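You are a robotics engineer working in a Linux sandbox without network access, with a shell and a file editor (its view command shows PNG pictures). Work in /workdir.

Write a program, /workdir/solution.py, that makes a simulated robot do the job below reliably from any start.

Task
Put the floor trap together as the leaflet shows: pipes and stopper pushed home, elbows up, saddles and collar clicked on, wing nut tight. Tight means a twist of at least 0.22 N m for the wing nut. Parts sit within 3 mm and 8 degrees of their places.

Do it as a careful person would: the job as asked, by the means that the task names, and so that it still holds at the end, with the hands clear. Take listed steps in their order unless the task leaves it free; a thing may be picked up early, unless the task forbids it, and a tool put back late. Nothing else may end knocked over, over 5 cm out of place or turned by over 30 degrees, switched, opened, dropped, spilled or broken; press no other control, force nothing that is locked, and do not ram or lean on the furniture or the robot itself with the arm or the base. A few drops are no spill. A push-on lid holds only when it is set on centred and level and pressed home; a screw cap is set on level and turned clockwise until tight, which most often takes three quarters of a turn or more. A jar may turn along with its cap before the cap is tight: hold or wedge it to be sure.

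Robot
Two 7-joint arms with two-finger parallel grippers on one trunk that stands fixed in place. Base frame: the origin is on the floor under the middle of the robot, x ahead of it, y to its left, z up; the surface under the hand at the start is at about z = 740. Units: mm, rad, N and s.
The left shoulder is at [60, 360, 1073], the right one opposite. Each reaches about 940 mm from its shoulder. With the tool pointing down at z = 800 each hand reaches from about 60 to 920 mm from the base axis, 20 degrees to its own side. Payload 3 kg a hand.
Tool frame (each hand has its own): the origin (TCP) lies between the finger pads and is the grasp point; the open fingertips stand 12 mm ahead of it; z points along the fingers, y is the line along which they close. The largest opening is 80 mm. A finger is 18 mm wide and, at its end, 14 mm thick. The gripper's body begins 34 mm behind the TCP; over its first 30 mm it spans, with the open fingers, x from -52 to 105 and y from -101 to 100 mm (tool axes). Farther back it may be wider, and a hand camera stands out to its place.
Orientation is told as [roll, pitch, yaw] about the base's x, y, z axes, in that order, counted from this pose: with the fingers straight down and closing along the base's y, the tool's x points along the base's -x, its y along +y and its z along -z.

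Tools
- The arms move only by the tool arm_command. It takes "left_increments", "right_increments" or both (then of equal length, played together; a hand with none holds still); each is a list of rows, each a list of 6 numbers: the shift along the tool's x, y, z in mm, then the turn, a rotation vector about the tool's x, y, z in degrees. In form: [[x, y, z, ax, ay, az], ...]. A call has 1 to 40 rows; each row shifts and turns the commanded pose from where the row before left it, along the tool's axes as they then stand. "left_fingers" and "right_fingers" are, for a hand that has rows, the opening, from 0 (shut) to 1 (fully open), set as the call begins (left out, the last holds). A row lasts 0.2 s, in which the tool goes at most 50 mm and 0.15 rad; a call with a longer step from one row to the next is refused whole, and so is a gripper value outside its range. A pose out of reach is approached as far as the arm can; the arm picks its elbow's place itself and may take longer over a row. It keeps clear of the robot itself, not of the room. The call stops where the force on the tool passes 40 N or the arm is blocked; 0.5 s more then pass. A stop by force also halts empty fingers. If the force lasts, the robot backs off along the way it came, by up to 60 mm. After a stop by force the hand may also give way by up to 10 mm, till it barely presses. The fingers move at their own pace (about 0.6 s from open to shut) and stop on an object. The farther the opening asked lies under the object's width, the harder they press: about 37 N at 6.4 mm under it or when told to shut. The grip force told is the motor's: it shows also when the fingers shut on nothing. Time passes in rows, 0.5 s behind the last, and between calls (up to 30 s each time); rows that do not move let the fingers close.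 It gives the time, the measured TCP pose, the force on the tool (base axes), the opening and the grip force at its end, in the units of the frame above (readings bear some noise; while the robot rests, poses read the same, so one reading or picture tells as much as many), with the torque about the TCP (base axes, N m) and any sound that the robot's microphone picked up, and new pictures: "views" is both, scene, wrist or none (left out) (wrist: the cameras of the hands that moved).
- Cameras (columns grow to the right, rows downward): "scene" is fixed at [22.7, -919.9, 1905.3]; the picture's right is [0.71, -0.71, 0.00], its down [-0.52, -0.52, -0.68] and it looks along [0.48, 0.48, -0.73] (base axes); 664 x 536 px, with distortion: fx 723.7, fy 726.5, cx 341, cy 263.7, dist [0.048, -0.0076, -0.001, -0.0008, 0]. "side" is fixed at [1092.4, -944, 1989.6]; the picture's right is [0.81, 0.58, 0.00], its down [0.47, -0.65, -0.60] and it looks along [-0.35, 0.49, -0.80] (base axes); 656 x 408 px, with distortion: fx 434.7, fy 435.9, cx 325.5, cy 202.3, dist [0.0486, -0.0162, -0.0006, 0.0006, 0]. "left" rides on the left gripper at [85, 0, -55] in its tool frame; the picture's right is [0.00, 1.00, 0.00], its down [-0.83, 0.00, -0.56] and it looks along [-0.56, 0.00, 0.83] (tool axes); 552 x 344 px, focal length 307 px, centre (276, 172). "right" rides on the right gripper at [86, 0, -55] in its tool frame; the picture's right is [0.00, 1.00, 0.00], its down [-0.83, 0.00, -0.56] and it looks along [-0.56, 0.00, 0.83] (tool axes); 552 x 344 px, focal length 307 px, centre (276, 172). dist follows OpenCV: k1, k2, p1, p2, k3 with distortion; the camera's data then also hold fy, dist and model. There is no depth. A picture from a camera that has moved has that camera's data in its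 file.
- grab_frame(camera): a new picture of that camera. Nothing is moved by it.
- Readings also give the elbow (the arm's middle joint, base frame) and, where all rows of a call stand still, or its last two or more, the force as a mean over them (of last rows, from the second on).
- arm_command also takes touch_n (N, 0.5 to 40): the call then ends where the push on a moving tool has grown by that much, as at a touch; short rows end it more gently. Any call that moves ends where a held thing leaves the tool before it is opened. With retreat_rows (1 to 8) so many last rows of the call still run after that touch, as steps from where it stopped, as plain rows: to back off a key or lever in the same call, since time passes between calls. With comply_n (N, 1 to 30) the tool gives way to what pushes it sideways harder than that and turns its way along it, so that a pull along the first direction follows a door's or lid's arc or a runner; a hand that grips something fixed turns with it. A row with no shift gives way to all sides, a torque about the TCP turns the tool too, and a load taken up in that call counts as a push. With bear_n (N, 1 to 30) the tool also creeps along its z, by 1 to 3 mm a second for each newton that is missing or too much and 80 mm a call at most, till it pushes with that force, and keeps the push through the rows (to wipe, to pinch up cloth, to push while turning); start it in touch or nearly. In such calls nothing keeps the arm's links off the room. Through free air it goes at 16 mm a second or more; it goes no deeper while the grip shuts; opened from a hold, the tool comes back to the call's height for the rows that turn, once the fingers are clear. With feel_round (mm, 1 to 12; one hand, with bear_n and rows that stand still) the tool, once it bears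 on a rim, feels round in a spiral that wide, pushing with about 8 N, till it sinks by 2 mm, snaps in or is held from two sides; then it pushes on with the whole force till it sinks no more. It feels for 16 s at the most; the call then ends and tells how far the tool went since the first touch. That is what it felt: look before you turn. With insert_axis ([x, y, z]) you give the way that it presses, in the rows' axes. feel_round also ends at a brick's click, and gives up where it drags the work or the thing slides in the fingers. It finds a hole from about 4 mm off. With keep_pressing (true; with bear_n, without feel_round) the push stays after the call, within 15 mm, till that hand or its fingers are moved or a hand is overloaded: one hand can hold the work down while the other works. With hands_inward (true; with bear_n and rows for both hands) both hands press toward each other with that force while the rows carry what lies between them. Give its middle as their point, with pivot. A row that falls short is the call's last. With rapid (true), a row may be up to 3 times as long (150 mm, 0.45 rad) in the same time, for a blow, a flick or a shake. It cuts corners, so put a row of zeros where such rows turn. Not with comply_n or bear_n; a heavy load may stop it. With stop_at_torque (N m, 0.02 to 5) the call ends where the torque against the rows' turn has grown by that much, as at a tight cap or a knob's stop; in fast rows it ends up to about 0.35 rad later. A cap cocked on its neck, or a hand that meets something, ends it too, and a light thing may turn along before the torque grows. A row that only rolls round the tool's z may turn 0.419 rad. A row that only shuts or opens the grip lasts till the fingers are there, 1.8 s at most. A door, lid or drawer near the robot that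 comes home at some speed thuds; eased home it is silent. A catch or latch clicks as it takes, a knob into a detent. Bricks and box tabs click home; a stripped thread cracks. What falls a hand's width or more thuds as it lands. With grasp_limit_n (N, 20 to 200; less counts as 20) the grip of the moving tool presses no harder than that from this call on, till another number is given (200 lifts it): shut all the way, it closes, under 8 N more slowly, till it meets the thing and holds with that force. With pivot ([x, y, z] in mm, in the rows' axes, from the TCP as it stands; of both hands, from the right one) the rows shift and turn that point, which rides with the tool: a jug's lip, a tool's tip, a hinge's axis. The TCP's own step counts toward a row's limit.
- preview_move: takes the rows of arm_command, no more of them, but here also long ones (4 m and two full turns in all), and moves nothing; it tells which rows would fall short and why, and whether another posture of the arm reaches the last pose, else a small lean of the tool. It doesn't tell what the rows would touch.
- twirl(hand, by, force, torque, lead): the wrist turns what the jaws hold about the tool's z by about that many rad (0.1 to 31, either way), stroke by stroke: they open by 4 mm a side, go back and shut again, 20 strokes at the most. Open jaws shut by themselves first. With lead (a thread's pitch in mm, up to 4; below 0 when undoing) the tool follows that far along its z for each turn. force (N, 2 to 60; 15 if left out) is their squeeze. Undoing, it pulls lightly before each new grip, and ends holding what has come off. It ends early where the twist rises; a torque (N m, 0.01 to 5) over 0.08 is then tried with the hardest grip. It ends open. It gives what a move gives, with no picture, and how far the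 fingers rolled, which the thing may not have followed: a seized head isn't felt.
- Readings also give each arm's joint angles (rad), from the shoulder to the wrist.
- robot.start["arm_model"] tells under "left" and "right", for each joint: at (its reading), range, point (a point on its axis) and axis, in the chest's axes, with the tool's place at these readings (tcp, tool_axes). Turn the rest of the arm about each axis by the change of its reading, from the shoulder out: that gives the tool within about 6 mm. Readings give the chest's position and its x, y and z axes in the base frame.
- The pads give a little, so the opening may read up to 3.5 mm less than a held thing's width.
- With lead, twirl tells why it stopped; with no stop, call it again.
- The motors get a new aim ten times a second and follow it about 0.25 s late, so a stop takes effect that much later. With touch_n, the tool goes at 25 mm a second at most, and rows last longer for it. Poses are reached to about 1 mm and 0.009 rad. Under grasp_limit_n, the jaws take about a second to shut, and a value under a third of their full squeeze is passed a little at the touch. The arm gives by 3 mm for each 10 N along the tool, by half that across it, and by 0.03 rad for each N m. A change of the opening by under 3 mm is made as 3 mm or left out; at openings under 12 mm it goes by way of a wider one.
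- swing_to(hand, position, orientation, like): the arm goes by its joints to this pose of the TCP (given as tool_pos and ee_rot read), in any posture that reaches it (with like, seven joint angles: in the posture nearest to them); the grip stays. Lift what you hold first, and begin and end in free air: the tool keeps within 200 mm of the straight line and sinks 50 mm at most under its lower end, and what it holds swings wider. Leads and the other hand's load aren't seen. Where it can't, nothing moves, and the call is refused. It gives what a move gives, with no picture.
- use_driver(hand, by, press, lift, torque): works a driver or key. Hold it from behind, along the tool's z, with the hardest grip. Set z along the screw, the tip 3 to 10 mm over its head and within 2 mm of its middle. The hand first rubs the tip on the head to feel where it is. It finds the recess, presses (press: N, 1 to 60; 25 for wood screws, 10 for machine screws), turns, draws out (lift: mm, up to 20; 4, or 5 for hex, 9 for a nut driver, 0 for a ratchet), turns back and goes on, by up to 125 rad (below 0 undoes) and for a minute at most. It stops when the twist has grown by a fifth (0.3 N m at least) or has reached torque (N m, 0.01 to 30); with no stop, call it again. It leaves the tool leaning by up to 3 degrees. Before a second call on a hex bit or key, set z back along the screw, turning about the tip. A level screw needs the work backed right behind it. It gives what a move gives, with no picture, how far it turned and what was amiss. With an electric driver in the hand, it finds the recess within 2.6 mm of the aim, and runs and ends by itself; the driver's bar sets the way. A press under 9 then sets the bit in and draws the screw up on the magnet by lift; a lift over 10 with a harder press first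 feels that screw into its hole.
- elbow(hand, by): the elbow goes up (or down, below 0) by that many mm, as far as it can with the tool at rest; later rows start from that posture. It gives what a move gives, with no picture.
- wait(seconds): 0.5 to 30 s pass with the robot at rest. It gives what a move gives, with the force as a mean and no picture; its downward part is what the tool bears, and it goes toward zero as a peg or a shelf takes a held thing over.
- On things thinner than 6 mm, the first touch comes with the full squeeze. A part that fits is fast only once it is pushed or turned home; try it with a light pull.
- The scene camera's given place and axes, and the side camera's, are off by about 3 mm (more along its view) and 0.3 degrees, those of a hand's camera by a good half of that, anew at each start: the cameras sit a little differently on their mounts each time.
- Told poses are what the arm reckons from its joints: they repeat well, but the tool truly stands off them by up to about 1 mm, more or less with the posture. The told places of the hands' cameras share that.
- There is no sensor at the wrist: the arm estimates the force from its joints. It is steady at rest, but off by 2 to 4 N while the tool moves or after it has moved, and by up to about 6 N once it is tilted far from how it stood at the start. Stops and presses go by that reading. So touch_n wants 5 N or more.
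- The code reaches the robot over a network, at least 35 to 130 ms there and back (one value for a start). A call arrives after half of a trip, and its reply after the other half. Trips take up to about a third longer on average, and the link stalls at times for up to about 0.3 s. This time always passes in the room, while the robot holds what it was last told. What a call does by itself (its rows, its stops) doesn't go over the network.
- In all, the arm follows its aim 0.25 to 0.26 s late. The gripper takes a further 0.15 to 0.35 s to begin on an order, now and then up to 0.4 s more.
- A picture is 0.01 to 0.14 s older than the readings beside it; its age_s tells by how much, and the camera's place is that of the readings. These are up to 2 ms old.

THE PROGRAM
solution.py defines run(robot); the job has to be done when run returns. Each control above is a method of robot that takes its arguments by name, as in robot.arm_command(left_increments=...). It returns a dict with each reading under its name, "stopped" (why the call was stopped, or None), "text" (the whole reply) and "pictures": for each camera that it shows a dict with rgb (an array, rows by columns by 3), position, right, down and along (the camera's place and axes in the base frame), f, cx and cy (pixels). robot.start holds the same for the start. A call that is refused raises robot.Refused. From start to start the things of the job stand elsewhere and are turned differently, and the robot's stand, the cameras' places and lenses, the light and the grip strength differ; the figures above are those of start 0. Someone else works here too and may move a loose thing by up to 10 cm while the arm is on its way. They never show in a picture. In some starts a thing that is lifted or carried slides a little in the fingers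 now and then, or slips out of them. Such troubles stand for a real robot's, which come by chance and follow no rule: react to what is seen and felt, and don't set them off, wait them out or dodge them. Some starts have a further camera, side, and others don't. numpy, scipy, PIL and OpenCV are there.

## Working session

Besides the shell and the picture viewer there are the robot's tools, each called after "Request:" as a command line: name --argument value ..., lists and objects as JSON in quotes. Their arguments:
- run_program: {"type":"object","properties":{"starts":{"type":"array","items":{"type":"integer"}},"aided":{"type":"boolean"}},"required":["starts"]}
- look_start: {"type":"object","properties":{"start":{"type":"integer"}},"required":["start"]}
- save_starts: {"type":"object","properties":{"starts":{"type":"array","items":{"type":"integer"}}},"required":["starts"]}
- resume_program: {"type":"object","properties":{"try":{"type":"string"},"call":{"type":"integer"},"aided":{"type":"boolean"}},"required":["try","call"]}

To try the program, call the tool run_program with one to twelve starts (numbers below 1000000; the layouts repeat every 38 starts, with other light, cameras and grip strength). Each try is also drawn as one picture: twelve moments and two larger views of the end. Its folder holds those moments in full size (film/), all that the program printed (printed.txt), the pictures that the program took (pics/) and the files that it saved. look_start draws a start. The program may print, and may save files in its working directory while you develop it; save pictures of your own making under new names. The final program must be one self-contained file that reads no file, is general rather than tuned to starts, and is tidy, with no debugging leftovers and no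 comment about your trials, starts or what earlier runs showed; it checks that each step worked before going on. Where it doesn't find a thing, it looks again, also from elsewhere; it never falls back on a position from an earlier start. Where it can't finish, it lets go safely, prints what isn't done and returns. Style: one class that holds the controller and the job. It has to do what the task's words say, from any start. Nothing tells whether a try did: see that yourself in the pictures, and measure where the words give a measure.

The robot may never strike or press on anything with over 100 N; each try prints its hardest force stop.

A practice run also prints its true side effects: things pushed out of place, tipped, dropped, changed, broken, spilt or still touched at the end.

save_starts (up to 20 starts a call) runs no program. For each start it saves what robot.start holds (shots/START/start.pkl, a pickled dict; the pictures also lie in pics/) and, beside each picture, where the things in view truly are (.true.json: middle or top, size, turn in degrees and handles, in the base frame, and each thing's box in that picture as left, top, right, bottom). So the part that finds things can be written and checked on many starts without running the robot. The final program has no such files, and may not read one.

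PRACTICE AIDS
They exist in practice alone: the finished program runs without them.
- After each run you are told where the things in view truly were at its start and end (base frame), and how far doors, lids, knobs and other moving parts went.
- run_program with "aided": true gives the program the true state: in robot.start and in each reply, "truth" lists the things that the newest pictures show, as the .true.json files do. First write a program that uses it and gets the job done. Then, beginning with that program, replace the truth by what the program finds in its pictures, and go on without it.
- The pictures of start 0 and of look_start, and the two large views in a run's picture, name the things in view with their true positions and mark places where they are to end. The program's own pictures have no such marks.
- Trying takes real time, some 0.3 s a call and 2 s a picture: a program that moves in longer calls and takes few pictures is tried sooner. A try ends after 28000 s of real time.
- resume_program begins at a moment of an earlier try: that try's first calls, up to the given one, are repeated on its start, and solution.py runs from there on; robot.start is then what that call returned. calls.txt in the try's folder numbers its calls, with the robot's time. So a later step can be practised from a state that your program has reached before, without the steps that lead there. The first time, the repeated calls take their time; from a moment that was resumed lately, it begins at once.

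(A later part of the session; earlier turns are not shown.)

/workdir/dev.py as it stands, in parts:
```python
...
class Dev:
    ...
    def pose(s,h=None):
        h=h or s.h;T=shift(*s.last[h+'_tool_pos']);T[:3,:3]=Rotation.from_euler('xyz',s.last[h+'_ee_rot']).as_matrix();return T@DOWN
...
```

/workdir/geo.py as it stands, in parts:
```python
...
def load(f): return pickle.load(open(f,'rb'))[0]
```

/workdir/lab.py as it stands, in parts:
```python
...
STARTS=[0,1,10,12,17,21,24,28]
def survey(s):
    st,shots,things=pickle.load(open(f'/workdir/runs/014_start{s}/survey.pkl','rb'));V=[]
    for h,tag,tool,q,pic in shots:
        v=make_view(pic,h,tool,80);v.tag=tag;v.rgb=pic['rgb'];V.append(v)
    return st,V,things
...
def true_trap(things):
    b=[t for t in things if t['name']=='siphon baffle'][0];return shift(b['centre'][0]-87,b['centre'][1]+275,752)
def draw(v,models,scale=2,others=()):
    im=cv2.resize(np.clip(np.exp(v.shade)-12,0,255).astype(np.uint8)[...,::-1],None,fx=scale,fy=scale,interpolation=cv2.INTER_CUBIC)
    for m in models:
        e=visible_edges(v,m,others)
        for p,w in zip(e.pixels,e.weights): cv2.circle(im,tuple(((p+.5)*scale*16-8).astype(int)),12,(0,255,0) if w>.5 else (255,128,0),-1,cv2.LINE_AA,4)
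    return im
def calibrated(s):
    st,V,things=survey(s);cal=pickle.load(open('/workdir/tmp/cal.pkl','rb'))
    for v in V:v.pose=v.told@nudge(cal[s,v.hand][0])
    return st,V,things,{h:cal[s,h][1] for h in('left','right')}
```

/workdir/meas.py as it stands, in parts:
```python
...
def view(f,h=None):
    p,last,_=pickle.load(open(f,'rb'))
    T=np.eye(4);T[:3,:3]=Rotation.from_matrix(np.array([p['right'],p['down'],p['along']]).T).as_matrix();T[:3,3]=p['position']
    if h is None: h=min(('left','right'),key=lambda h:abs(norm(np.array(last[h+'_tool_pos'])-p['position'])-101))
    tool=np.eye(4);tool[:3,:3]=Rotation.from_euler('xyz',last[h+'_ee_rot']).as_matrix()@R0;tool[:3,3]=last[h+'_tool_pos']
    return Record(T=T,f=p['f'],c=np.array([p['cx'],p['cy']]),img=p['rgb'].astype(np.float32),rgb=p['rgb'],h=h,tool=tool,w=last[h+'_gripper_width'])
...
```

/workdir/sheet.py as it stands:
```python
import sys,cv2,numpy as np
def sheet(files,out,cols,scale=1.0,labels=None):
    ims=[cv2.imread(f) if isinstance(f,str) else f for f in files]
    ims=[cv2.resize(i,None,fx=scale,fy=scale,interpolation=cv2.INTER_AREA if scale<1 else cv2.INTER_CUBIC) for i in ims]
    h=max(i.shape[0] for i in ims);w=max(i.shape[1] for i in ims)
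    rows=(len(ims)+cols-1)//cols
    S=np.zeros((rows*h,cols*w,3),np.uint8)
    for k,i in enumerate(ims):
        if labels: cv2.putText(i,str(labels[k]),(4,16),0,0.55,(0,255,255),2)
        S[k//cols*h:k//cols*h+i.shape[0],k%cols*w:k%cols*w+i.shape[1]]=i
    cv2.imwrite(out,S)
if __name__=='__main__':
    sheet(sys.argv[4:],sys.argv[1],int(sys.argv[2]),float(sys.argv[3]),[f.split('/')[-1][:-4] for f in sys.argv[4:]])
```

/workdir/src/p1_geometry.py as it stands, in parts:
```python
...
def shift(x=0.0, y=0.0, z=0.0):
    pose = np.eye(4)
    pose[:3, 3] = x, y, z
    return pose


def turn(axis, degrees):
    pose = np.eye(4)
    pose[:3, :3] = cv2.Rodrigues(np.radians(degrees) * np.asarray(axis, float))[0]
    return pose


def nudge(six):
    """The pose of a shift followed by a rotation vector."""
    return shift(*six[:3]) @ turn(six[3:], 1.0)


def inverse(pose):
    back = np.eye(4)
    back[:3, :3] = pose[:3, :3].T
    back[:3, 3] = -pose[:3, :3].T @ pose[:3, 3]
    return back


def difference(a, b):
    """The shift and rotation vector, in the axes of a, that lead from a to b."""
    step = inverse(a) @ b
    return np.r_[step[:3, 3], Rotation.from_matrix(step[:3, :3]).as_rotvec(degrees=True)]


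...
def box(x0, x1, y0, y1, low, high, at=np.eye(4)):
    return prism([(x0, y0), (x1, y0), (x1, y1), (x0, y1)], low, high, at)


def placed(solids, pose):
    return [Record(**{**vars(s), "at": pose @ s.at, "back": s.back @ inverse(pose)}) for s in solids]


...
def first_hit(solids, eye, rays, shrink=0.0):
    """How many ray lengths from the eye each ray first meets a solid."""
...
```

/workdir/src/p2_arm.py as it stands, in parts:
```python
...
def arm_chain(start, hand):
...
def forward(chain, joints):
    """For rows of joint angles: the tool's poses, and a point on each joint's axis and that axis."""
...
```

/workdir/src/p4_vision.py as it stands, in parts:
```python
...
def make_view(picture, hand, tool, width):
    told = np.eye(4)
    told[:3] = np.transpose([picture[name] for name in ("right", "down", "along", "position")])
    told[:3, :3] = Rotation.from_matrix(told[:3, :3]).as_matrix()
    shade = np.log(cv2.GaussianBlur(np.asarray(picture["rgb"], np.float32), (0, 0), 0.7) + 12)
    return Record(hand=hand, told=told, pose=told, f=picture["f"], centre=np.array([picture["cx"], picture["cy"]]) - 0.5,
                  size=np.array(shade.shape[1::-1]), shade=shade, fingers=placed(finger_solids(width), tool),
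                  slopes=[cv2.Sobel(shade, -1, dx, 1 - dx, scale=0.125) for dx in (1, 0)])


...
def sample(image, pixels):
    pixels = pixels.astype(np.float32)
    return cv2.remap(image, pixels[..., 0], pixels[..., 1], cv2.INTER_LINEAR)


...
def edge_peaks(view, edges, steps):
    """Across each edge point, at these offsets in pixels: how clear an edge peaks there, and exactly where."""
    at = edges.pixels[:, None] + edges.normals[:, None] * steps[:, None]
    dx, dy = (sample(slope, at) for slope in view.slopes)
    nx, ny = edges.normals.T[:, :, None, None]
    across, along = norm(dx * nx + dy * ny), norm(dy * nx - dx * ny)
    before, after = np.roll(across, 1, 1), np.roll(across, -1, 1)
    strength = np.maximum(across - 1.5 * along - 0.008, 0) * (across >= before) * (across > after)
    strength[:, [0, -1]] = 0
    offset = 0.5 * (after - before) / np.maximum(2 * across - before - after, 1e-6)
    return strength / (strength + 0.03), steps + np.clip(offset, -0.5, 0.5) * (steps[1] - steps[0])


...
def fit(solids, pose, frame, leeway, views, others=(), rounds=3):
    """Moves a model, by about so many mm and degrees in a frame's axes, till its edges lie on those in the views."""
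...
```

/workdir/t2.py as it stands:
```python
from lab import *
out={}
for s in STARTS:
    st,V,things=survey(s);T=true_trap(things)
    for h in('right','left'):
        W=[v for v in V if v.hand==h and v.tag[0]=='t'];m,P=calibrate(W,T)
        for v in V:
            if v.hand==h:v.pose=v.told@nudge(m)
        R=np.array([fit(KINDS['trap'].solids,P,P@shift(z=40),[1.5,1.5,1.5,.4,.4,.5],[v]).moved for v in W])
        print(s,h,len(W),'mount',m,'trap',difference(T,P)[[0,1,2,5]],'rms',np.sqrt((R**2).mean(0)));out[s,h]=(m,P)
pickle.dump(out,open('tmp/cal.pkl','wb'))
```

View /workdir/tmp/a.png

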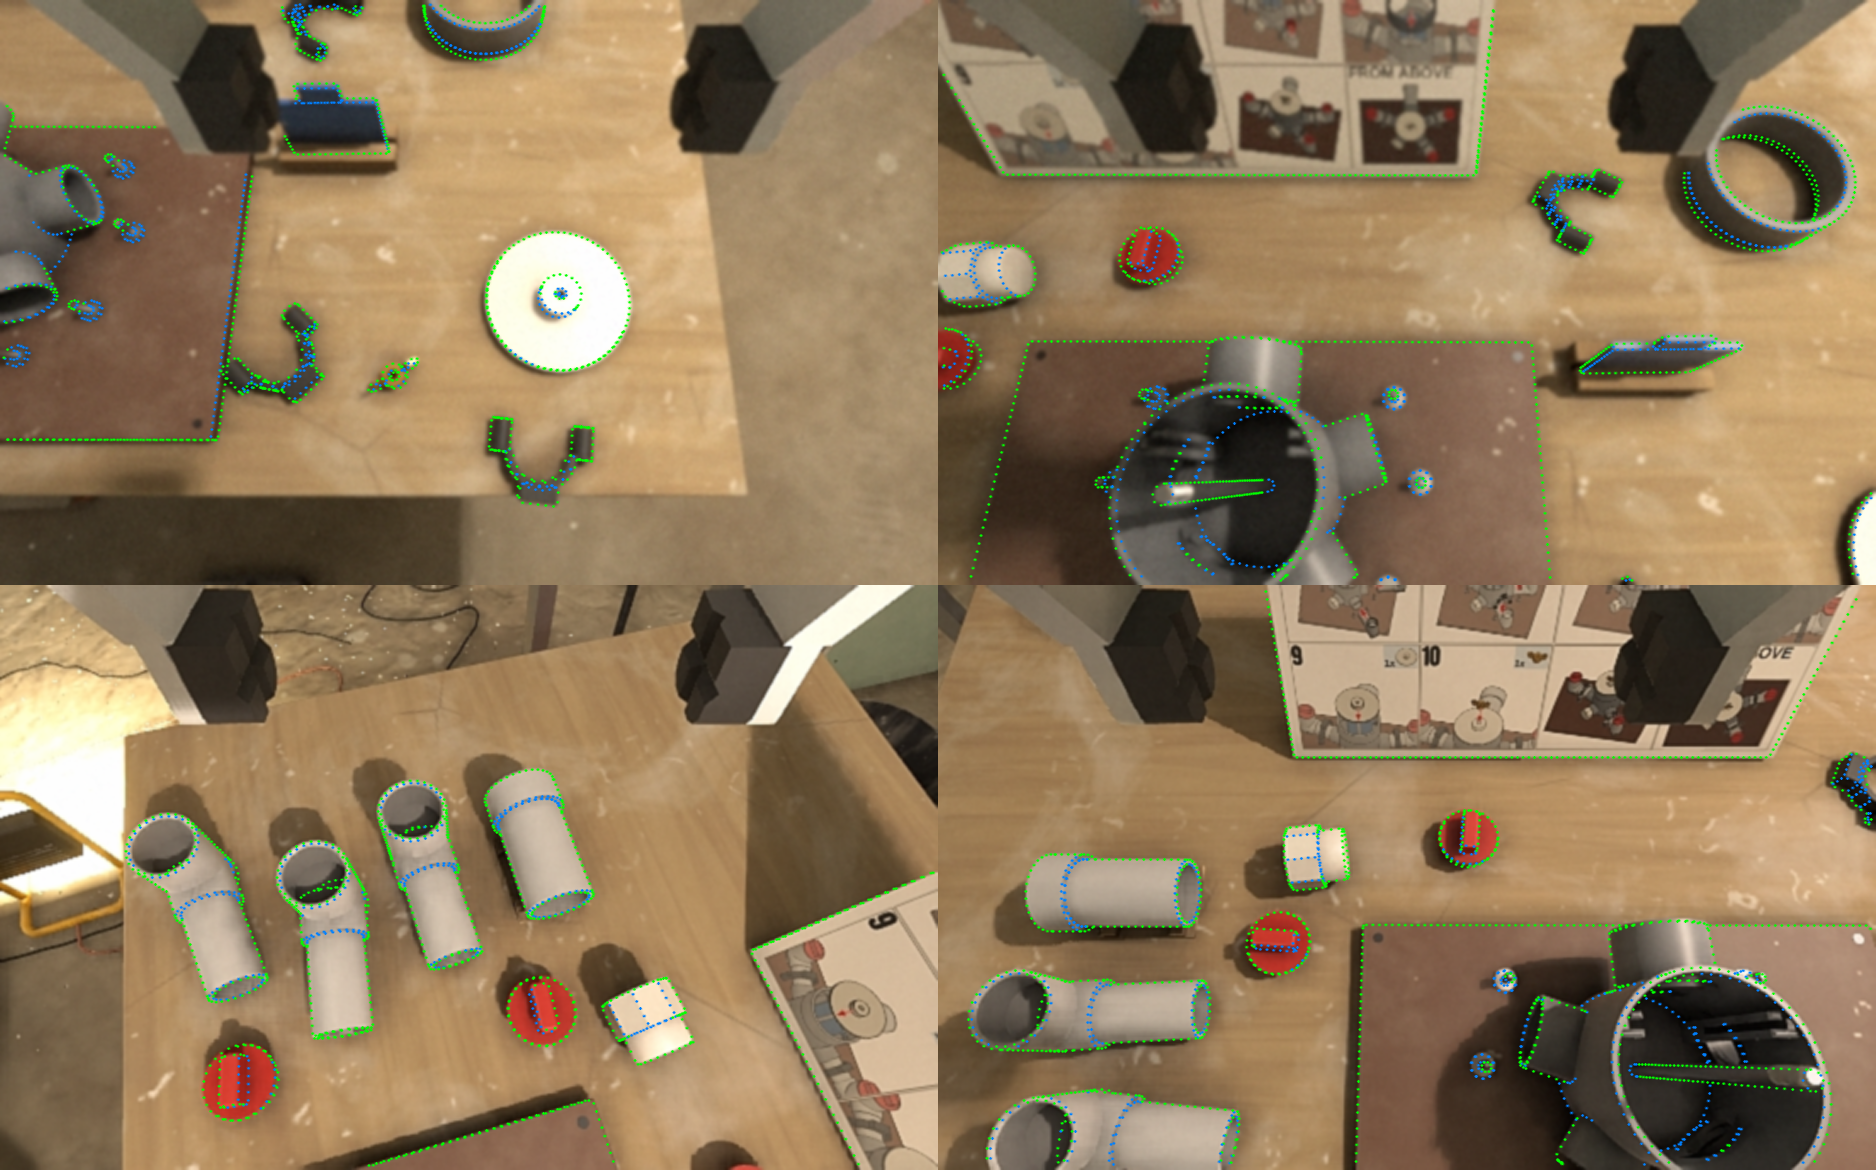

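```bash
cd /workdir; cat > t4.py <<'EOF'
from lab import *
import copy
ims=[]
for s in STARTS:
    st,shots,things=pickle.load(open(f'/workdir/runs/014_start{s}/survey.pkl','rb'));cal=pickle.load(open('tmp/cal.pkl','rb'))
    for h in('right','left'):
        V=[]
        for hh,tag,tool,q,pic in shots:
            if hh==h:
                v=make_view(pic,h,tool,80);v.pose=inverse(tool)@v.told@nudge(cal[s,h][0]);v.fingers=[];V.append(v)
        M=[box(-9,9,42.5,48,-5,12,turn(Z,a)) for a in(0,180)]
        r=fit(M,np.eye(4),np.eye(4),[1,1,1,0,0,0],V[:6]);print(s,h,r.moved[:3],'q %.2f'%r.quality)
        if s in(0,12):
            im=draw(V[0],[placed(M,r.pose)],4);ims.append(np.hstack([im[900:,150:700],im[900:,1500:2050]]))
sheet(ims,'tmp/a.png',2,.85)
EOF
python3 t4.py
cat > t5.py <<'EOF'
from lab import *
import collections
parts=pickle.load(open('tmp/parts.pkl','rb'));D=collections.defaultdict(list)
for s in STARTS:
    st,V,things,traps=calibrated(s)
    for h in('left','right'):
        rec=[]
        for v in V:
            if v.hand!=h or v.tag in('t4','t5','t6'):continue
            g=np.mgrid[3:549:4,3:341:4].reshape(2,-1).T;rays=np.c_[(g-v.centre)/v.f,np.ones(len(g))]@v.pose[:3,:3].T;eye=v.pose[:3,3]
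            t=np.where(rays[:,2]<0,(740-eye[2])/rays[:,2],1e4);P=eye+rays*t[:,None];tx,ty=traps[h][:2,3]
            lab=np.where((P[:,0]>tx-195)&(P[:,0]<tx+300)&(abs(P[:,1]-ty)<500),'table','floor').astype(object);lab[(P[:,0]<tx-215)|(abs(P[:,1])>760)]='out'
            tw=t.copy()
            for n,Pn in parts[s]:
                S=placed(KINDS[n].solids,Pn)
                for nm,SS in ([('board',S[:1]),('trap',S[1:])] if n=='trap' else [(n,S)]):
                    a=first_hit(SS,eye,rays,-2.5);b=first_hit(SS,eye,rays,1.0);m=a<t;lab[m]='edge';lab[m&(b<np.inf)]=nm;t=np.minimum(t,a)
            lab[first_hit(v.fingers,eye,rays,-3)<np.inf]='finger'
            c=v.shade[g[:,1],g[:,0]];tb=lab=='table'
            f=np.c_[c[:,0]-c[:,1],c[:,2]-c[:,1],c.mean(1)];ref=np.median(f[tb],0);rec.append((f,lab,ref))
        R=np.array([r[2] for r in rec]);ref=np.median(R,0);print(s,h,ref,R.std(0))
        for f,lab,r in rec:
            for n in set(lab):D[n].append(np.c_[f[lab==n]-ref])
D={k:np.vstack(v) for k,v in D.items()};pickle.dump(D,open('tmp/col.pkl','wb'))
for k,v in D.items():print(k,len(v),np.percentile(v,[5,50,95],axis=0).T.ravel())
ims=[]
for k in['table','board','out','trap','collar','branch','stopper','lid','saddle','bung','baffle','nut']:
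    row=[]
    for a,b,ra,rb in((1,0,(-1,1.2),(-.7,1.5)),(1,2,(-1,1.2),(-2,1))):
        H=np.histogram2d(D[k][:,b],D[k][:,a],(110,110),(rb,ra))[0][::-1];im=cv2.resize((255*(H/H.max())**.35).astype(np.uint8),(300,300),interpolation=0);im=cv2.cvtColor(im,cv2.COLOR_GRAY2BGR)
        for x in np.arange(-.8,1.2,.2):im[::4 if abs(x)>.01 else 1,int((x-ra[0])/2.2*300)]=(0,120,0)
        for y in np.arange(-2,1.5,.5 if b==2 else .2):
            if rb[0]<y<rb[1]:im[299-int((y-rb[0])/(rb[1]-rb[0])*299),::4 if abs(y)>.01 else 1]=(0,120,0)
        row.append(im)
    ims.append(np.hstack(row))
sheet(ims,'tmp/b.png',3,1,['table','board','out','trap','collar','branch','stopper','lid','saddle','bung','baffle','nut'])
EOF
python3 t5.py
```

```text
0 right [ 2.79 -0.22 -0.44] q 0.29
0 left [-0.05 -0.58 -1.09] q 0.30
1 right [ 2.37 -0.64  0.52] q 0.27
1 left [-0.23  0.54 -0.59] q 0.29
10 right [ 1.87  0.17 -0.33] q 0.28
10 left [ 0.37 -0.86 -0.42] q 0.27
12 right [ 1.67 -0.34 -1.18] q 0.30
12 left [ 0.85  1.8  -0.43] q 0.28
17 right [1.74 0.21 0.11] q 0.28
17 left [ 0.75 -1.37 -1.01] q 0.29
21 right [ 2.33 -0.1   0.84] q 0.24
21 left [ 0.15 -0.7  -1.04] q 0.24
24 right [ 1.09 -0.27 -0.56] q 0.30
24 left [ 1.85  0.88 -0.45] q 0.26
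28 right [ 1.2   0.27 -0.73] q 0.29
28 left [ 2.58 -0.3  -0.29] q 0.25
0 left [ 0.2  -0.29  5.22] [0.   0.   0.07]
0 right [ 0.19 -0.29  5.01] [0.   0.   0.07]
1 left [ 0.17 -0.31  4.85] [0.   0.   0.08]
1 right [ 0.21 -0.32  4.85] [0.   0.   0.06]
10 left [ 0.16 -0.3   5.17] [0.   0.01 0.05]
10 right [ 0.2  -0.37  5.02] [0.   0.   0.05]
12 left [ 0.22 -0.31  5.02] [0.   0.   0.09]
12 right [ 0.21 -0.31  4.83] [0.   0.   0.05]
17 left [ 0.21 -0.33  4.95] [0.   0.   0.07]
17 right [ 0.19 -0.33  5.03] [0.   0.   0.08]
21 left [ 0.14 -0.27  4.96] [0.   0.   0.06]
21 right [ 0.19 -0.31  4.93] [0.   0.   0.09]
24 left [ 0.1  -0.25  4.95] [0.   0.   0.05]
24 right [ 0.14 -0.27  4.84] [0.   0.   0.09]
28 left [ 0.16 -0.29  5.17] [0.   0.   0.08]
28 right [ 0.21 -0.33  5.04] [0.   0.   0.07]
floor 249319 [-0.08 -0.02  0.02 -0.03  0.02  0.11 -0.72 -0.07  0.22]
board 272061 [-0.02  0.05  0.1   0.07  0.11  0.17 -1.11 -0.33  0.06]
trap 64129 [-0.18 -0.14 -0.08  0.17  0.24  0.28 -1.62 -0.78  0.08]
bung 12290 [ 0.28  0.84  1.06  0.01  0.12  0.19 -1.28 -0.64 -0.13]
finger 202729 [-0.16 -0.09  0.02 -0.02  0.14  0.23 -1.31 -0.28  0.33]
table 443331 [-0.04 -0.    0.02 -0.03 -0.    0.08 -0.69  0.    0.22]
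branch 25448 [-0.14 -0.12 -0.08  0.14  0.22  0.24 -1.05  0.1   0.36]
edge 109822 [-0.15 -0.04  0.08 -0.02  0.12  0.26 -1.29 -0.28  0.21]
out 182245 [-0.12 -0.05 -0.01 -0.02  0.07  0.2  -1.07 -0.32  0.23]
outlet 9539 [-0.14 -0.13 -0.09  0.17  0.22  0.24 -0.76  0.17  0.36]
leaflet 71869 [-0.12 -0.08  0.14  0.07  0.16  0.19 -0.94  0.09  0.38]
stopper 6236 [-0.17 -0.1  -0.05  0.1   0.17  0.27 -0.4   0.29  0.53]
saddle 8383 [-0.13 -0.09  0.01 -0.    0.18  0.23 -1.64 -0.81 -0.09]
baffle 9179 [-0.36 -0.21  0.03 -0.03  0.39  0.52 -1.25 -0.81 -0.07]
collar 7720 [-0.15 -0.08 -0.03  0.07  0.15  0.26 -1.17 -0.66  0.25]
nut 758 [-0.18  0.12  0.26 -0.84 -0.37  0.26 -1.17 -0.47  0.53]
lid 13467 [-0.19 -0.14 -0.1   0.14  0.21  0.31 -0.14  0.52  0.68]
```

View /workdir/tmp/a.png

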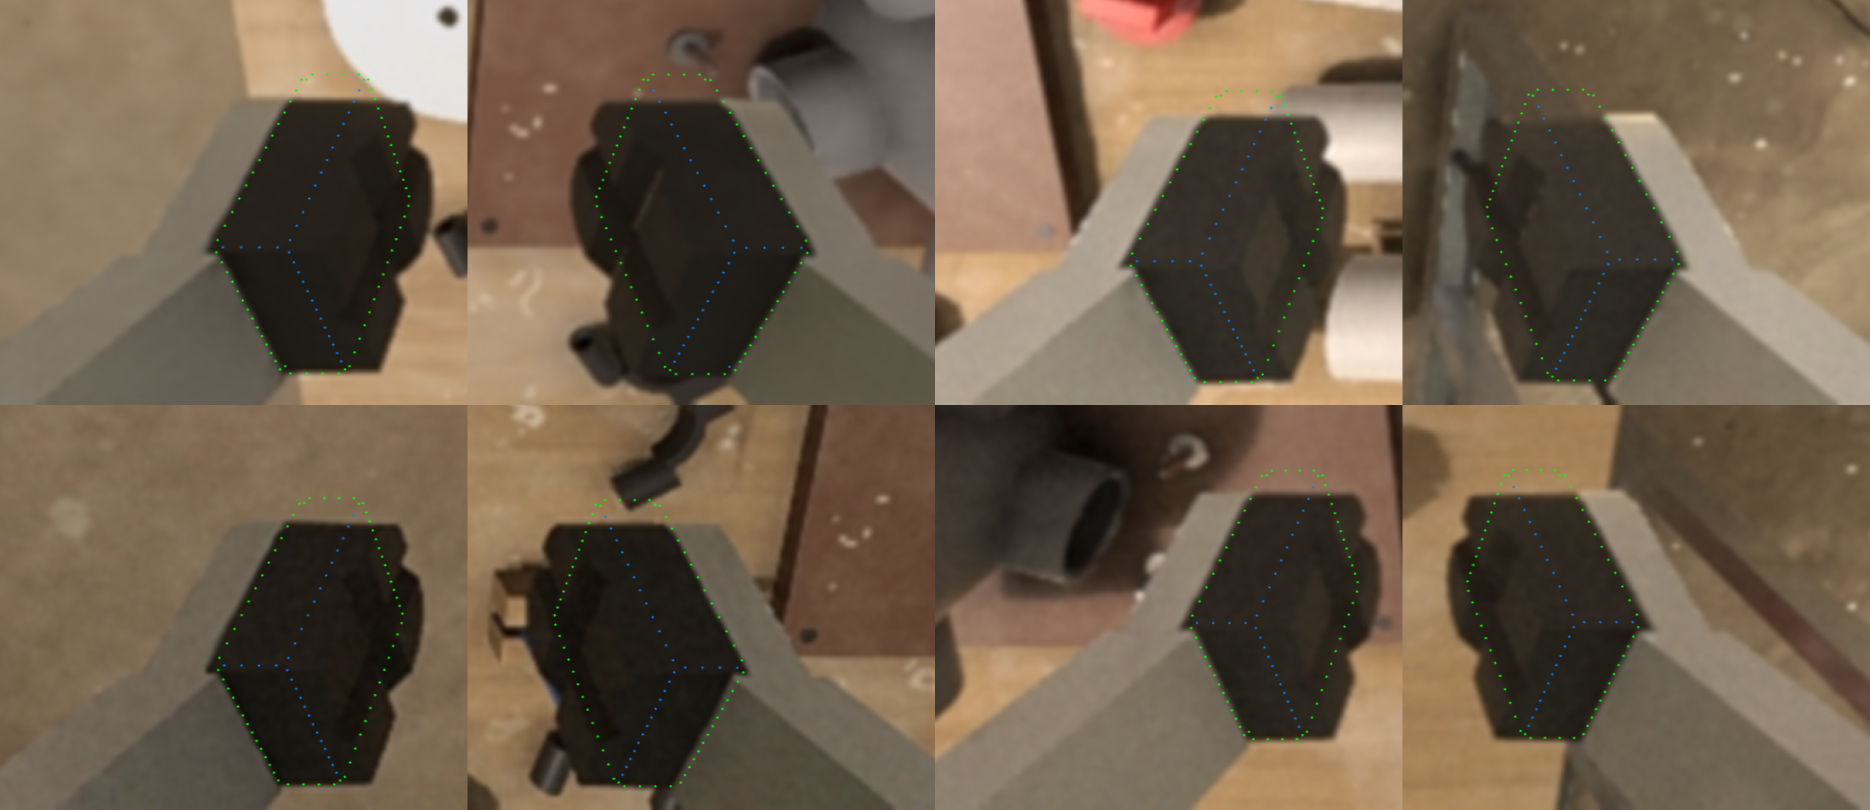

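View /workdir/tmp/b.png

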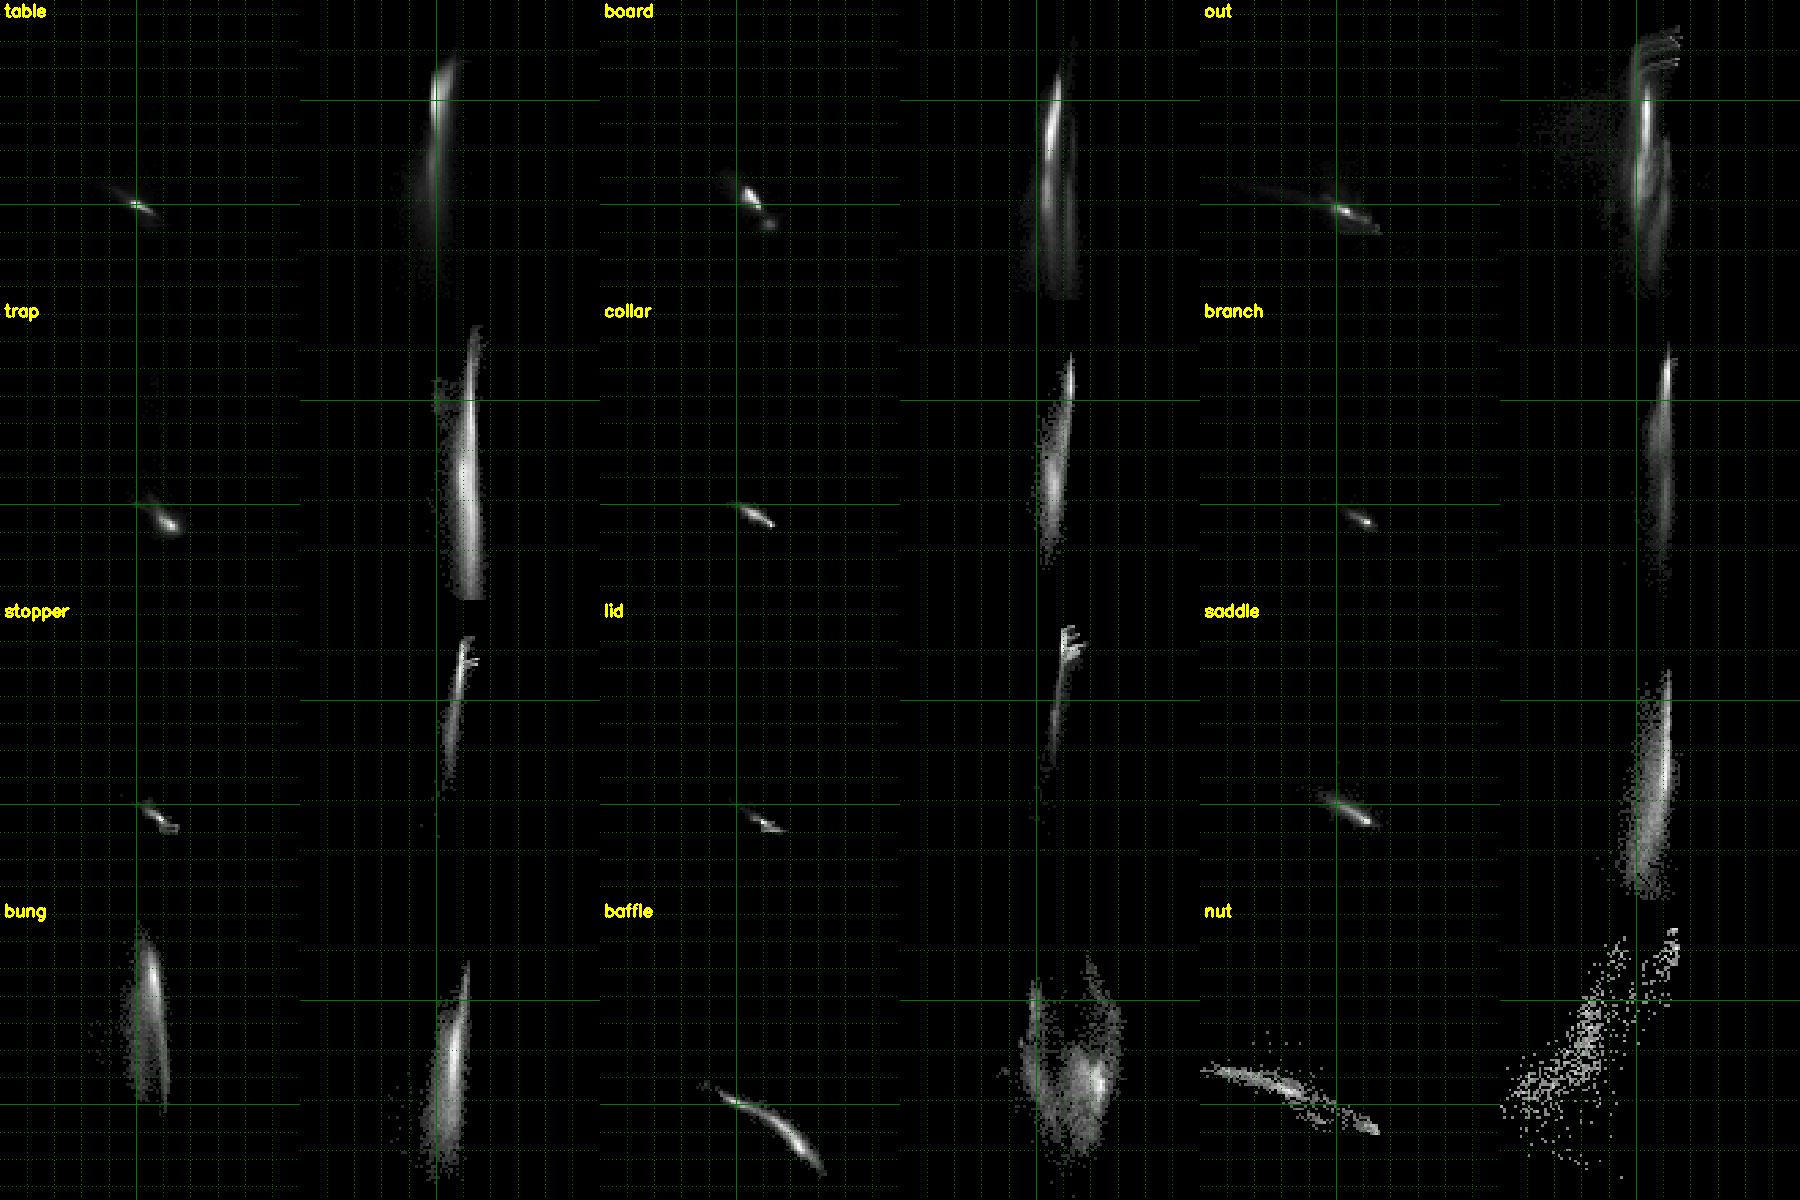

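```bash
cd /workdir; cat > t4.py <<'EOF'
from lab import *
from scipy.optimize import minimize
cal=pickle.load(open('tmp/cal.pkl','rb'));sets=[]
for s in STARTS:
    st,shots,things=pickle.load(open(f'/workdir/runs/014_start{s}/survey.pkl','rb'))
    for h in('right','left'):
        V=[]
        for hh,tag,tool,q,pic in shots:
            if hh==h:
                v=make_view(pic,h,tool,80);v.pose=inverse(tool)@v.told@nudge(cal[s,h][0]);v.fingers=[];V.append(v)
        sets.append((s,h,V[:5]))
def model(p): return [box(p[0],p[1],*sorted((k*40.5,k*p[2])),p[3],p[4]) for k in(1,-1)]
p=np.array([-9,9,48.2,-5,10.]);off=[np.eye(4)]*len(sets)
for it in range(5):
    R=[fit(model(p),np.eye(4),np.eye(4),[1,1,1,0,0,0],V) for s,h,V in sets];M=np.array([r.moved[:3] for r in R]);print(p,M.mean(0),M.std(0),np.mean([r.quality for r in R]))
    m=M.mean(0);p+=[m[0],m[0],0,m[2],m[2]];off=[shift(*(x-m)) for x in M]
    def q(p): return np.mean([fit(model(p),o,np.eye(4),[0,.01,0,0,0,0],V[:2],rounds=1).quality for o,(s,h,V) in zip(off,sets)])
    for k in range(5):
        c=[p+np.eye(5)[k]*d for d in np.array([-1.6,-.8,-.4,-.15,0,.15,.4,.8,1.6])/(1+it/2)];p=c[int(np.argmax([q(x) for x in c]))]
print(p);print(M.T)
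ims=[]
for i in(0,1,6,7):
    im=draw(sets[i][2][0],[placed(model(p),off[i])],4);ims.append(np.hstack([im[950:,150:700],im[950:,1500:2050]]))
sheet(ims,'tmp/a.png',2,.7)
EOF
python3 t4.py
```

```text
[-9.   9.  48.2 -5.  10. ] [ 0.09 -0.12 -0.11] [0.71 0.64 0.55] 0.3028233935994786
[-8.76  8.94 48.35 -4.96  9.74] [ 0.03 -0.09 -0.05] [0.71 0.61 0.6 ] 0.31946513637701185
[-8.82  8.98 48.45 -4.91  9.59] [ 0.09 -0.12 -0.03] [0.73 0.65 0.58] 0.32569535294279073
[-8.93  9.15 48.53 -4.86  9.49] [ 0.05 -0.14 -0.  ] [0.81 0.68 0.56] 0.3356526622712539
[-9.04  9.36 48.59 -4.8   9.33] [ 0.04 -0.15 -0.  ] [0.89 0.7  0.53] 0.34804059610190385
[-9.13  9.53 48.64 -4.75  9.06]
[[ 1.45 -1.15  1.07 -1.47  0.56 -0.78  0.44 -0.37  0.32 -0.66  1.01 -1.09 -0.29  0.51 -0.19  1.24]
 [-0.21 -0.57 -0.64  0.43 -0.01 -0.91 -0.45  1.73  0.11 -1.33 -0.14 -0.73 -0.26  0.7   0.23 -0.42]
 [ 0.04 -0.68  0.86 -0.19  0.21 -0.09 -0.61  0.01  0.47 -0.65  1.29 -0.54 -0.11  0.2  -0.35  0.14]]
```

View /workdir/tmp/a.png

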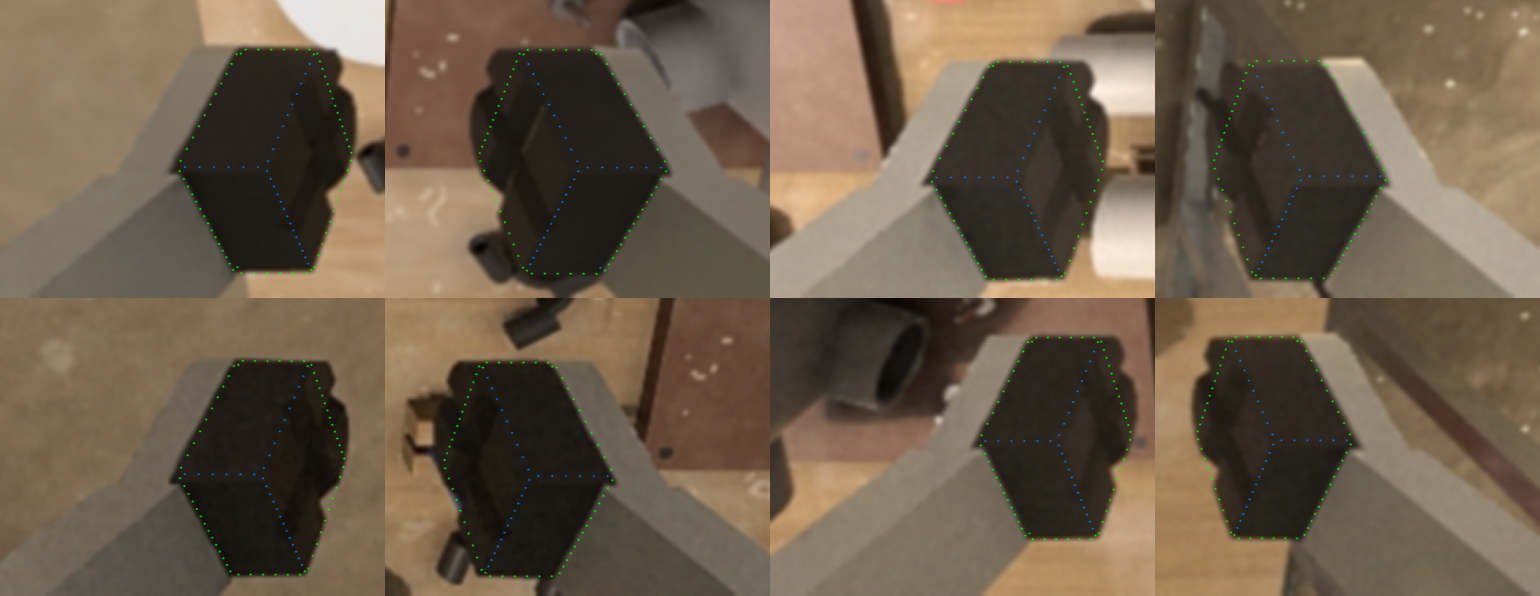

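```bash
cd /workdir; python3 - <<'EOF'
s=open('src/p4_vision.py').read()
s=s.replace('''    shade = np.log(cv2.GaussianBlur(np.asarray(picture["rgb"], np.float32), (0, 0), 0.7) + 12)
''','''    rgb = cv2.GaussianBlur(np.asarray(picture["rgb"], np.float32), (0, 0), 0.7) + 12
''').replace('''size=np.array(shade.shape[1::-1]), shade=shade, fingers''','''size=np.array(rgb.shape[1::-1]), rgb=rgb, fingers''').replace("cv2.Sobel(shade,","cv2.Sobel(rgb,")
s=s.replace('''    strength = np.maximum(across - 1.5 * along - 0.008, 0) * (across >= before) * (across > after)
''','''    strength = (across - 1.5 * along) / sample(view.rgb, at).mean(2) - 0.008
    strength = np.maximum(strength, 0) * (across >= before) * (across > after)
''')
open('src/p4_vision.py','w').write(s)
s=open('lab.py').read()
s=s.replace("v.rgb=pic['rgb'];","v.q=np.array(q);v.tool=tool;").replace("np.exp(v.shade)-12","v.rgb-12")
open('lab.py','w').write(s)
EOF
cat > t6.py <<'EOF'
from lab import *
import copy
PADS=[box(-9.3,9.5,*sorted((k*40.5,k*48.7)),-4.75,9.2) for k in(1,-1)]
def ad(T): return 100*np.transpose([difference(np.eye(4),T@nudge(e)@inverse(T)) for e in np.eye(6)/100])
rows={}
for s in STARTS:
    st,V,things,traps=calibrated(s);cal=pickle.load(open('tmp/cal.pkl','rb'))
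    for h in('right','left'):
        W=[v for v in V if v.hand==h];ch=arm_chain(st,h);trap=traps[h];F=trap@shift(z=40);m0=cal[s,h][0]
        U=[copy.copy(v) for v in W[:6]]
        for v in U:v.pose=inverse(v.tool)@v.pose;v.fingers=[]
        pad=fit(PADS,np.eye(4),np.eye(4),[1,1,1,0,0,0],U).moved[:3];Ap=-ad(U[0].pose)[:3]
        obs=[]
        for v in W:
            r=fit(KINDS['trap'].solids,trap,F,[1.5,1.5,1.5,.4,.4,.5],[v])
            if r.quality<.25 or r.seen<350:continue
            _,P,A=forward(ch,v.q[None]);J=np.vstack([F[:3,:3].T@np.radians(np.cross(A[0],F[:3,3]-P[0])).T,F[:3,:3].T@A[0].T])
            obs.append((r,-ad(inverse(F)@v.pose),-J))
        for name,tilt,jo,noise in(('fixed',.02,1e-4,.35),('tilt',.3,1e-4,.35),('tilt.15',.3,1e-4,.15),('joint',.02,.12,.12)):
            d=np.r_[3,3,3,.2,.2,.2,9,9,.5,tilt,tilt,3,[jo]*7];N=np.diag(d**-2.);b=-N@np.r_[m0,0,0,trap[2,3]-752,0,0,0,np.zeros(7)]
            for r,A,J in obs:
                R=np.c_[A,np.eye(6),J];C=np.linalg.inv(r.information+.01*np.eye(6))+np.diag([noise]*3+[noise/7]*3)**2;N+=R.T@np.linalg.solve(C,R);b+=R.T@np.linalg.solve(C,r.moved)
            x=np.linalg.solve(N,b);res=pad-Ap@x[:6];rows.setdefault(name,[]).append(res)
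            if name in('joint',):print(s,h,len(obs),'mount',m0+x[:6],'trap',x[6:11]+np.r_[difference(true_trap(things),trap)[:3],0,0],'j',x[12:],'pad',res,'sd',np.sqrt(np.diag(Ap@np.linalg.inv(N)[:6,:6]@Ap.T)))
for k,v in rows.items():print(k,np.mean(v,0),np.std(v,0))
EOF
python3 t2.py >/dev/null; python3 t6.py
```

```text
/workdir/src/p4_vision.py:56: RuntimeWarning: invalid value encountered in divide
  strength = (across - 1.5 * along) / sample(view.rgb, at).mean(2) - 0.008
Traceback (most recent call last):
  File "/workdir/t2.py", line 6, in <module>
    W=[v for v in V if v.hand==h and v.tag[0]=='t'];m,P=calibrate(W,T)
                                                        ~~~~~~~~~^^^^^
  File "/workdir/src/p4_vision.py", line 130, in calibrate
    found = fit(KINDS["trap"].solids, trap, frame, leeway, [view], others)
  File "/workdir/src/p4_vision.py", line 91, in fit
    sights = [(view, visible_edges(view, model, others)) for view in views]
                     ~~~~~~~~~~~~~^^^^^^^^^^^^^^^^^^^^^
  File "/workdir/src/p4_vision.py", line 32, in visible_edges
    points, tangents = outline(solids, eye, np.clip(4 * away / view.f, 1.2, 5))
                       ~~~~~~~^^^^^^^^^^^^^^^^^^^^^^^^^^^^^^^^^^^^^^^^^^^^^^^^^
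  File "/workdir/src/p1_geometry.py", line 142, in outline
    count = int(norm(b - a) / spacing + 0.3)
ValueError: cannot convert float NaN to integer
/workdir/src/p4_vision.py:56: RuntimeWarning: invalid value encountered in divide
  strength = (across - 1.5 * along) / sample(view.rgb, at).mean(2) - 0.008
Traceback (most recent call last):
  File "/workdir/t6.py", line 12, in <module>
    pad=fit(PADS,np.eye(4),np.eye(4),[1,1,1,0,0,0],U).moved[:3];Ap=-ad(U[0].pose)[:3]
        ~~~^^^^^^^^^^^^^^^^^^^^^^^^^^^^^^^^^^^^^^^^^^
  File "/workdir/src/p4_vision.py", line 91, in fit
    sights = [(view, visible_edges(view, model, others)) for view in views]
                     ~~~~~~~~~~~~~^^^^^^^^^^^^^^^^^^^^^
  File "/workdir/src/p4_vision.py", line 32, in visible_edges
    points, tangents = outline(solids, eye, np.clip(4 * away / view.f, 1.2, 5))
                       ~~~~~~~^^^^^^^^^^^^^^^^^^^^^^^^^^^^^^^^^^^^^^^^^^^^^^^^^
  File "/workdir/src/p1_geometry.py", line 142, in outline
    count = int(norm(b - a) / spacing + 0.3)
ValueError: cannot convert float NaN to integer
```

```bash
cd /workdir; sed -i 's/cv2.INTER_LINEAR)/cv2.INTER_LINEAR, borderMode=cv2.BORDER_REPLICATE)/' src/p4_vision.py; python3 t2.py >/dev/null; python3 t6.py
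```

```text
0 right 8 mount [-2.79  2.09  4.66 -0.05 -0.16 -0.  ] trap [-0.67  0.28 -0.03 -0.   -0.  ] j [-0.   -0.01  0.05  0.01  0.05  0.03  0.03] pad [ 1.19 -0.   -0.01] sd [0.21 0.22 0.57]
0 left 6 mount [-0.07  0.04  1.11  0.01  0.05  0.01] trap [ 1.05 -0.27 -0.09  0.    0.  ] j [ 0.   -0.08 -0.03  0.1   0.02 -0.01  0.01] pad [-1.51 -0.77 -0.43] sd [0.29 0.28 0.69]
1 right 8 mount [-0.76 -0.42 -0.54 -0.08  0.04  0.08] trap [ 0.07 -0.57  0.16 -0.    0.  ] j [ 0.    0.1  -0.03  0.04  0.02 -0.01  0.01] pad [ 0.9  -0.4  -0.55] sd [0.22 0.21 0.63]
1 left 10 mount [ 1.39 -1.54 -0.09 -0.09 -0.1  -0.  ] trap [ 3.1   1.04 -0.11  0.   -0.  ] j [ 0.    0.01 -0.02  0.02 -0.02  0.11 -0.02] pad [-1.66  0.66 -0.42] sd [0.2  0.17 0.47]
10 right 8 mount [-0.18  0.4   1.03 -0.17 -0.06 -0.07] trap [ 0.03  0.25 -0.13 -0.   -0.  ] j [ 0.    0.01 -0.04 -0.01  0.04  0.09 -0.01] pad [0.65 0.37 0.04] sd [0.21 0.22 0.58]
10 left 7 mount [-0.77 -1.37 -0.23 -0.01 -0.03  0.19] trap [ 1.68 -1.36 -0.04 -0.    0.  ] j [-0.   -0.02  0.04  0.05 -0.04  0.04 -0.06] pad [-1.06 -0.52 -0.23] sd [0.24 0.24 0.63]
12 right 7 mount [ 0.33 -1.    0.07  0.02 -0.22  0.01] trap [-0.46 -0.81 -0.06  0.    0.  ] j [ 0.   -0.06 -0.03  0.07 -0.    0.05  0.05] pad [ 0.32 -0.02 -0.57] sd [0.24 0.23 0.64]
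12 left 9 mount [-0.58  0.37 -5.69 -0.12 -0.03  0.05] trap [-0.32  0.74 -0.02  0.    0.  ] j [-0.    0.    0.06 -0.05  0.05 -0.01 -0.02] pad [-0.49  1.94  0.21] sd [0.21 0.2  0.56]
17 right 9 mount [ 0.92  0.1   0.38 -0.13  0.07 -0.1 ] trap [ 0.14  0.43  0.13 -0.    0.  ] j [-0.   -0.02  0.07 -0.04  0.05  0.   -0.04] pad [0.11 0.35 0.72] sd [0.22 0.21 0.51]
17 left 8 mount [ 1.06 -1.04  1.69  0.14  0.15 -0.1 ] trap [ 2.13 -0.79 -0.08 -0.    0.  ] j [ 0.   -0.03 -0.05 -0.06 -0.    0.05  0.06] pad [-0.72 -1.45  0.13] sd [0.21 0.2  0.59]
21 right 7 mount [ 1.29 -1.89 -1.93  0.    0.17  0.11] trap [-0.38  0.61  0.04 -0.   -0.  ] j [ 0.    0.01 -0.01  0.08  0.01  0.05  0.  ] pad [0.9  0.06 0.33] sd [0.25 0.25 0.65]
21 left 8 mount [ 0.32 -1.55  1.04  0.12 -0.21 -0.02] trap [ 2.27 -0.8  -0.06  0.   -0.  ] j [-0.   -0.04  0.05 -0.01 -0.    0.12 -0.04] pad [-1.37 -0.51 -0.29] sd [0.21 0.23 0.6 ]
24 right 10 mount [-0.77 -1.68 -5.29 -0.22  0.06 -0.04] trap [ 1.62 -0.82 -0.23  0.   -0.  ] j [ 0.    0.1  -0.04 -0.12  0.03 -0.   -0.02] pad [-0.13 -0.3  -0.24] sd [0.2  0.18 0.47]
24 left 7 mount [ 1.18  0.98 -0.17  0.03  0.04  0.11] trap [ 0.6   1.53  0.1  -0.    0.01] j [ 0.   -0.01 -0.06  0.05  0.02  0.03 -0.03] pad [ 0.67  0.95 -0.36] sd [0.23 0.23 0.62]
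28 right 12 mount [-1.25  0.09 -2.66 -0.07 -0.1  -0.08] trap [ 1.06  0.34 -0.06 -0.01 -0.  ] j [-0.   -0.    0.05  0.02 -0.03 -0.   -0.01] pad [-0.25  0.28 -0.44] sd [0.18 0.17 0.46]
28 left 4 mount [-0.27 -0.73  0.45  0.08 -0.1   0.04] trap [-0.85 -0.53 -0.09 -0.    0.  ] j [-0.   -0.08  0.02  0.03 -0.02  0.05 -0.03] pad [ 1.21 -0.12  0.62] sd [0.41 0.44 0.86]
fixed [-0.11  0.01 -0.03] [0.94 0.72 0.5 ]
tilt [-0.1   0.03 -0.01] [0.94 0.71 0.52]
tilt.15 [-0.12  0.04  0.  ] [0.94 0.74 0.45]
joint [-0.08  0.03 -0.09] [0.94 0.75 0.39]
```

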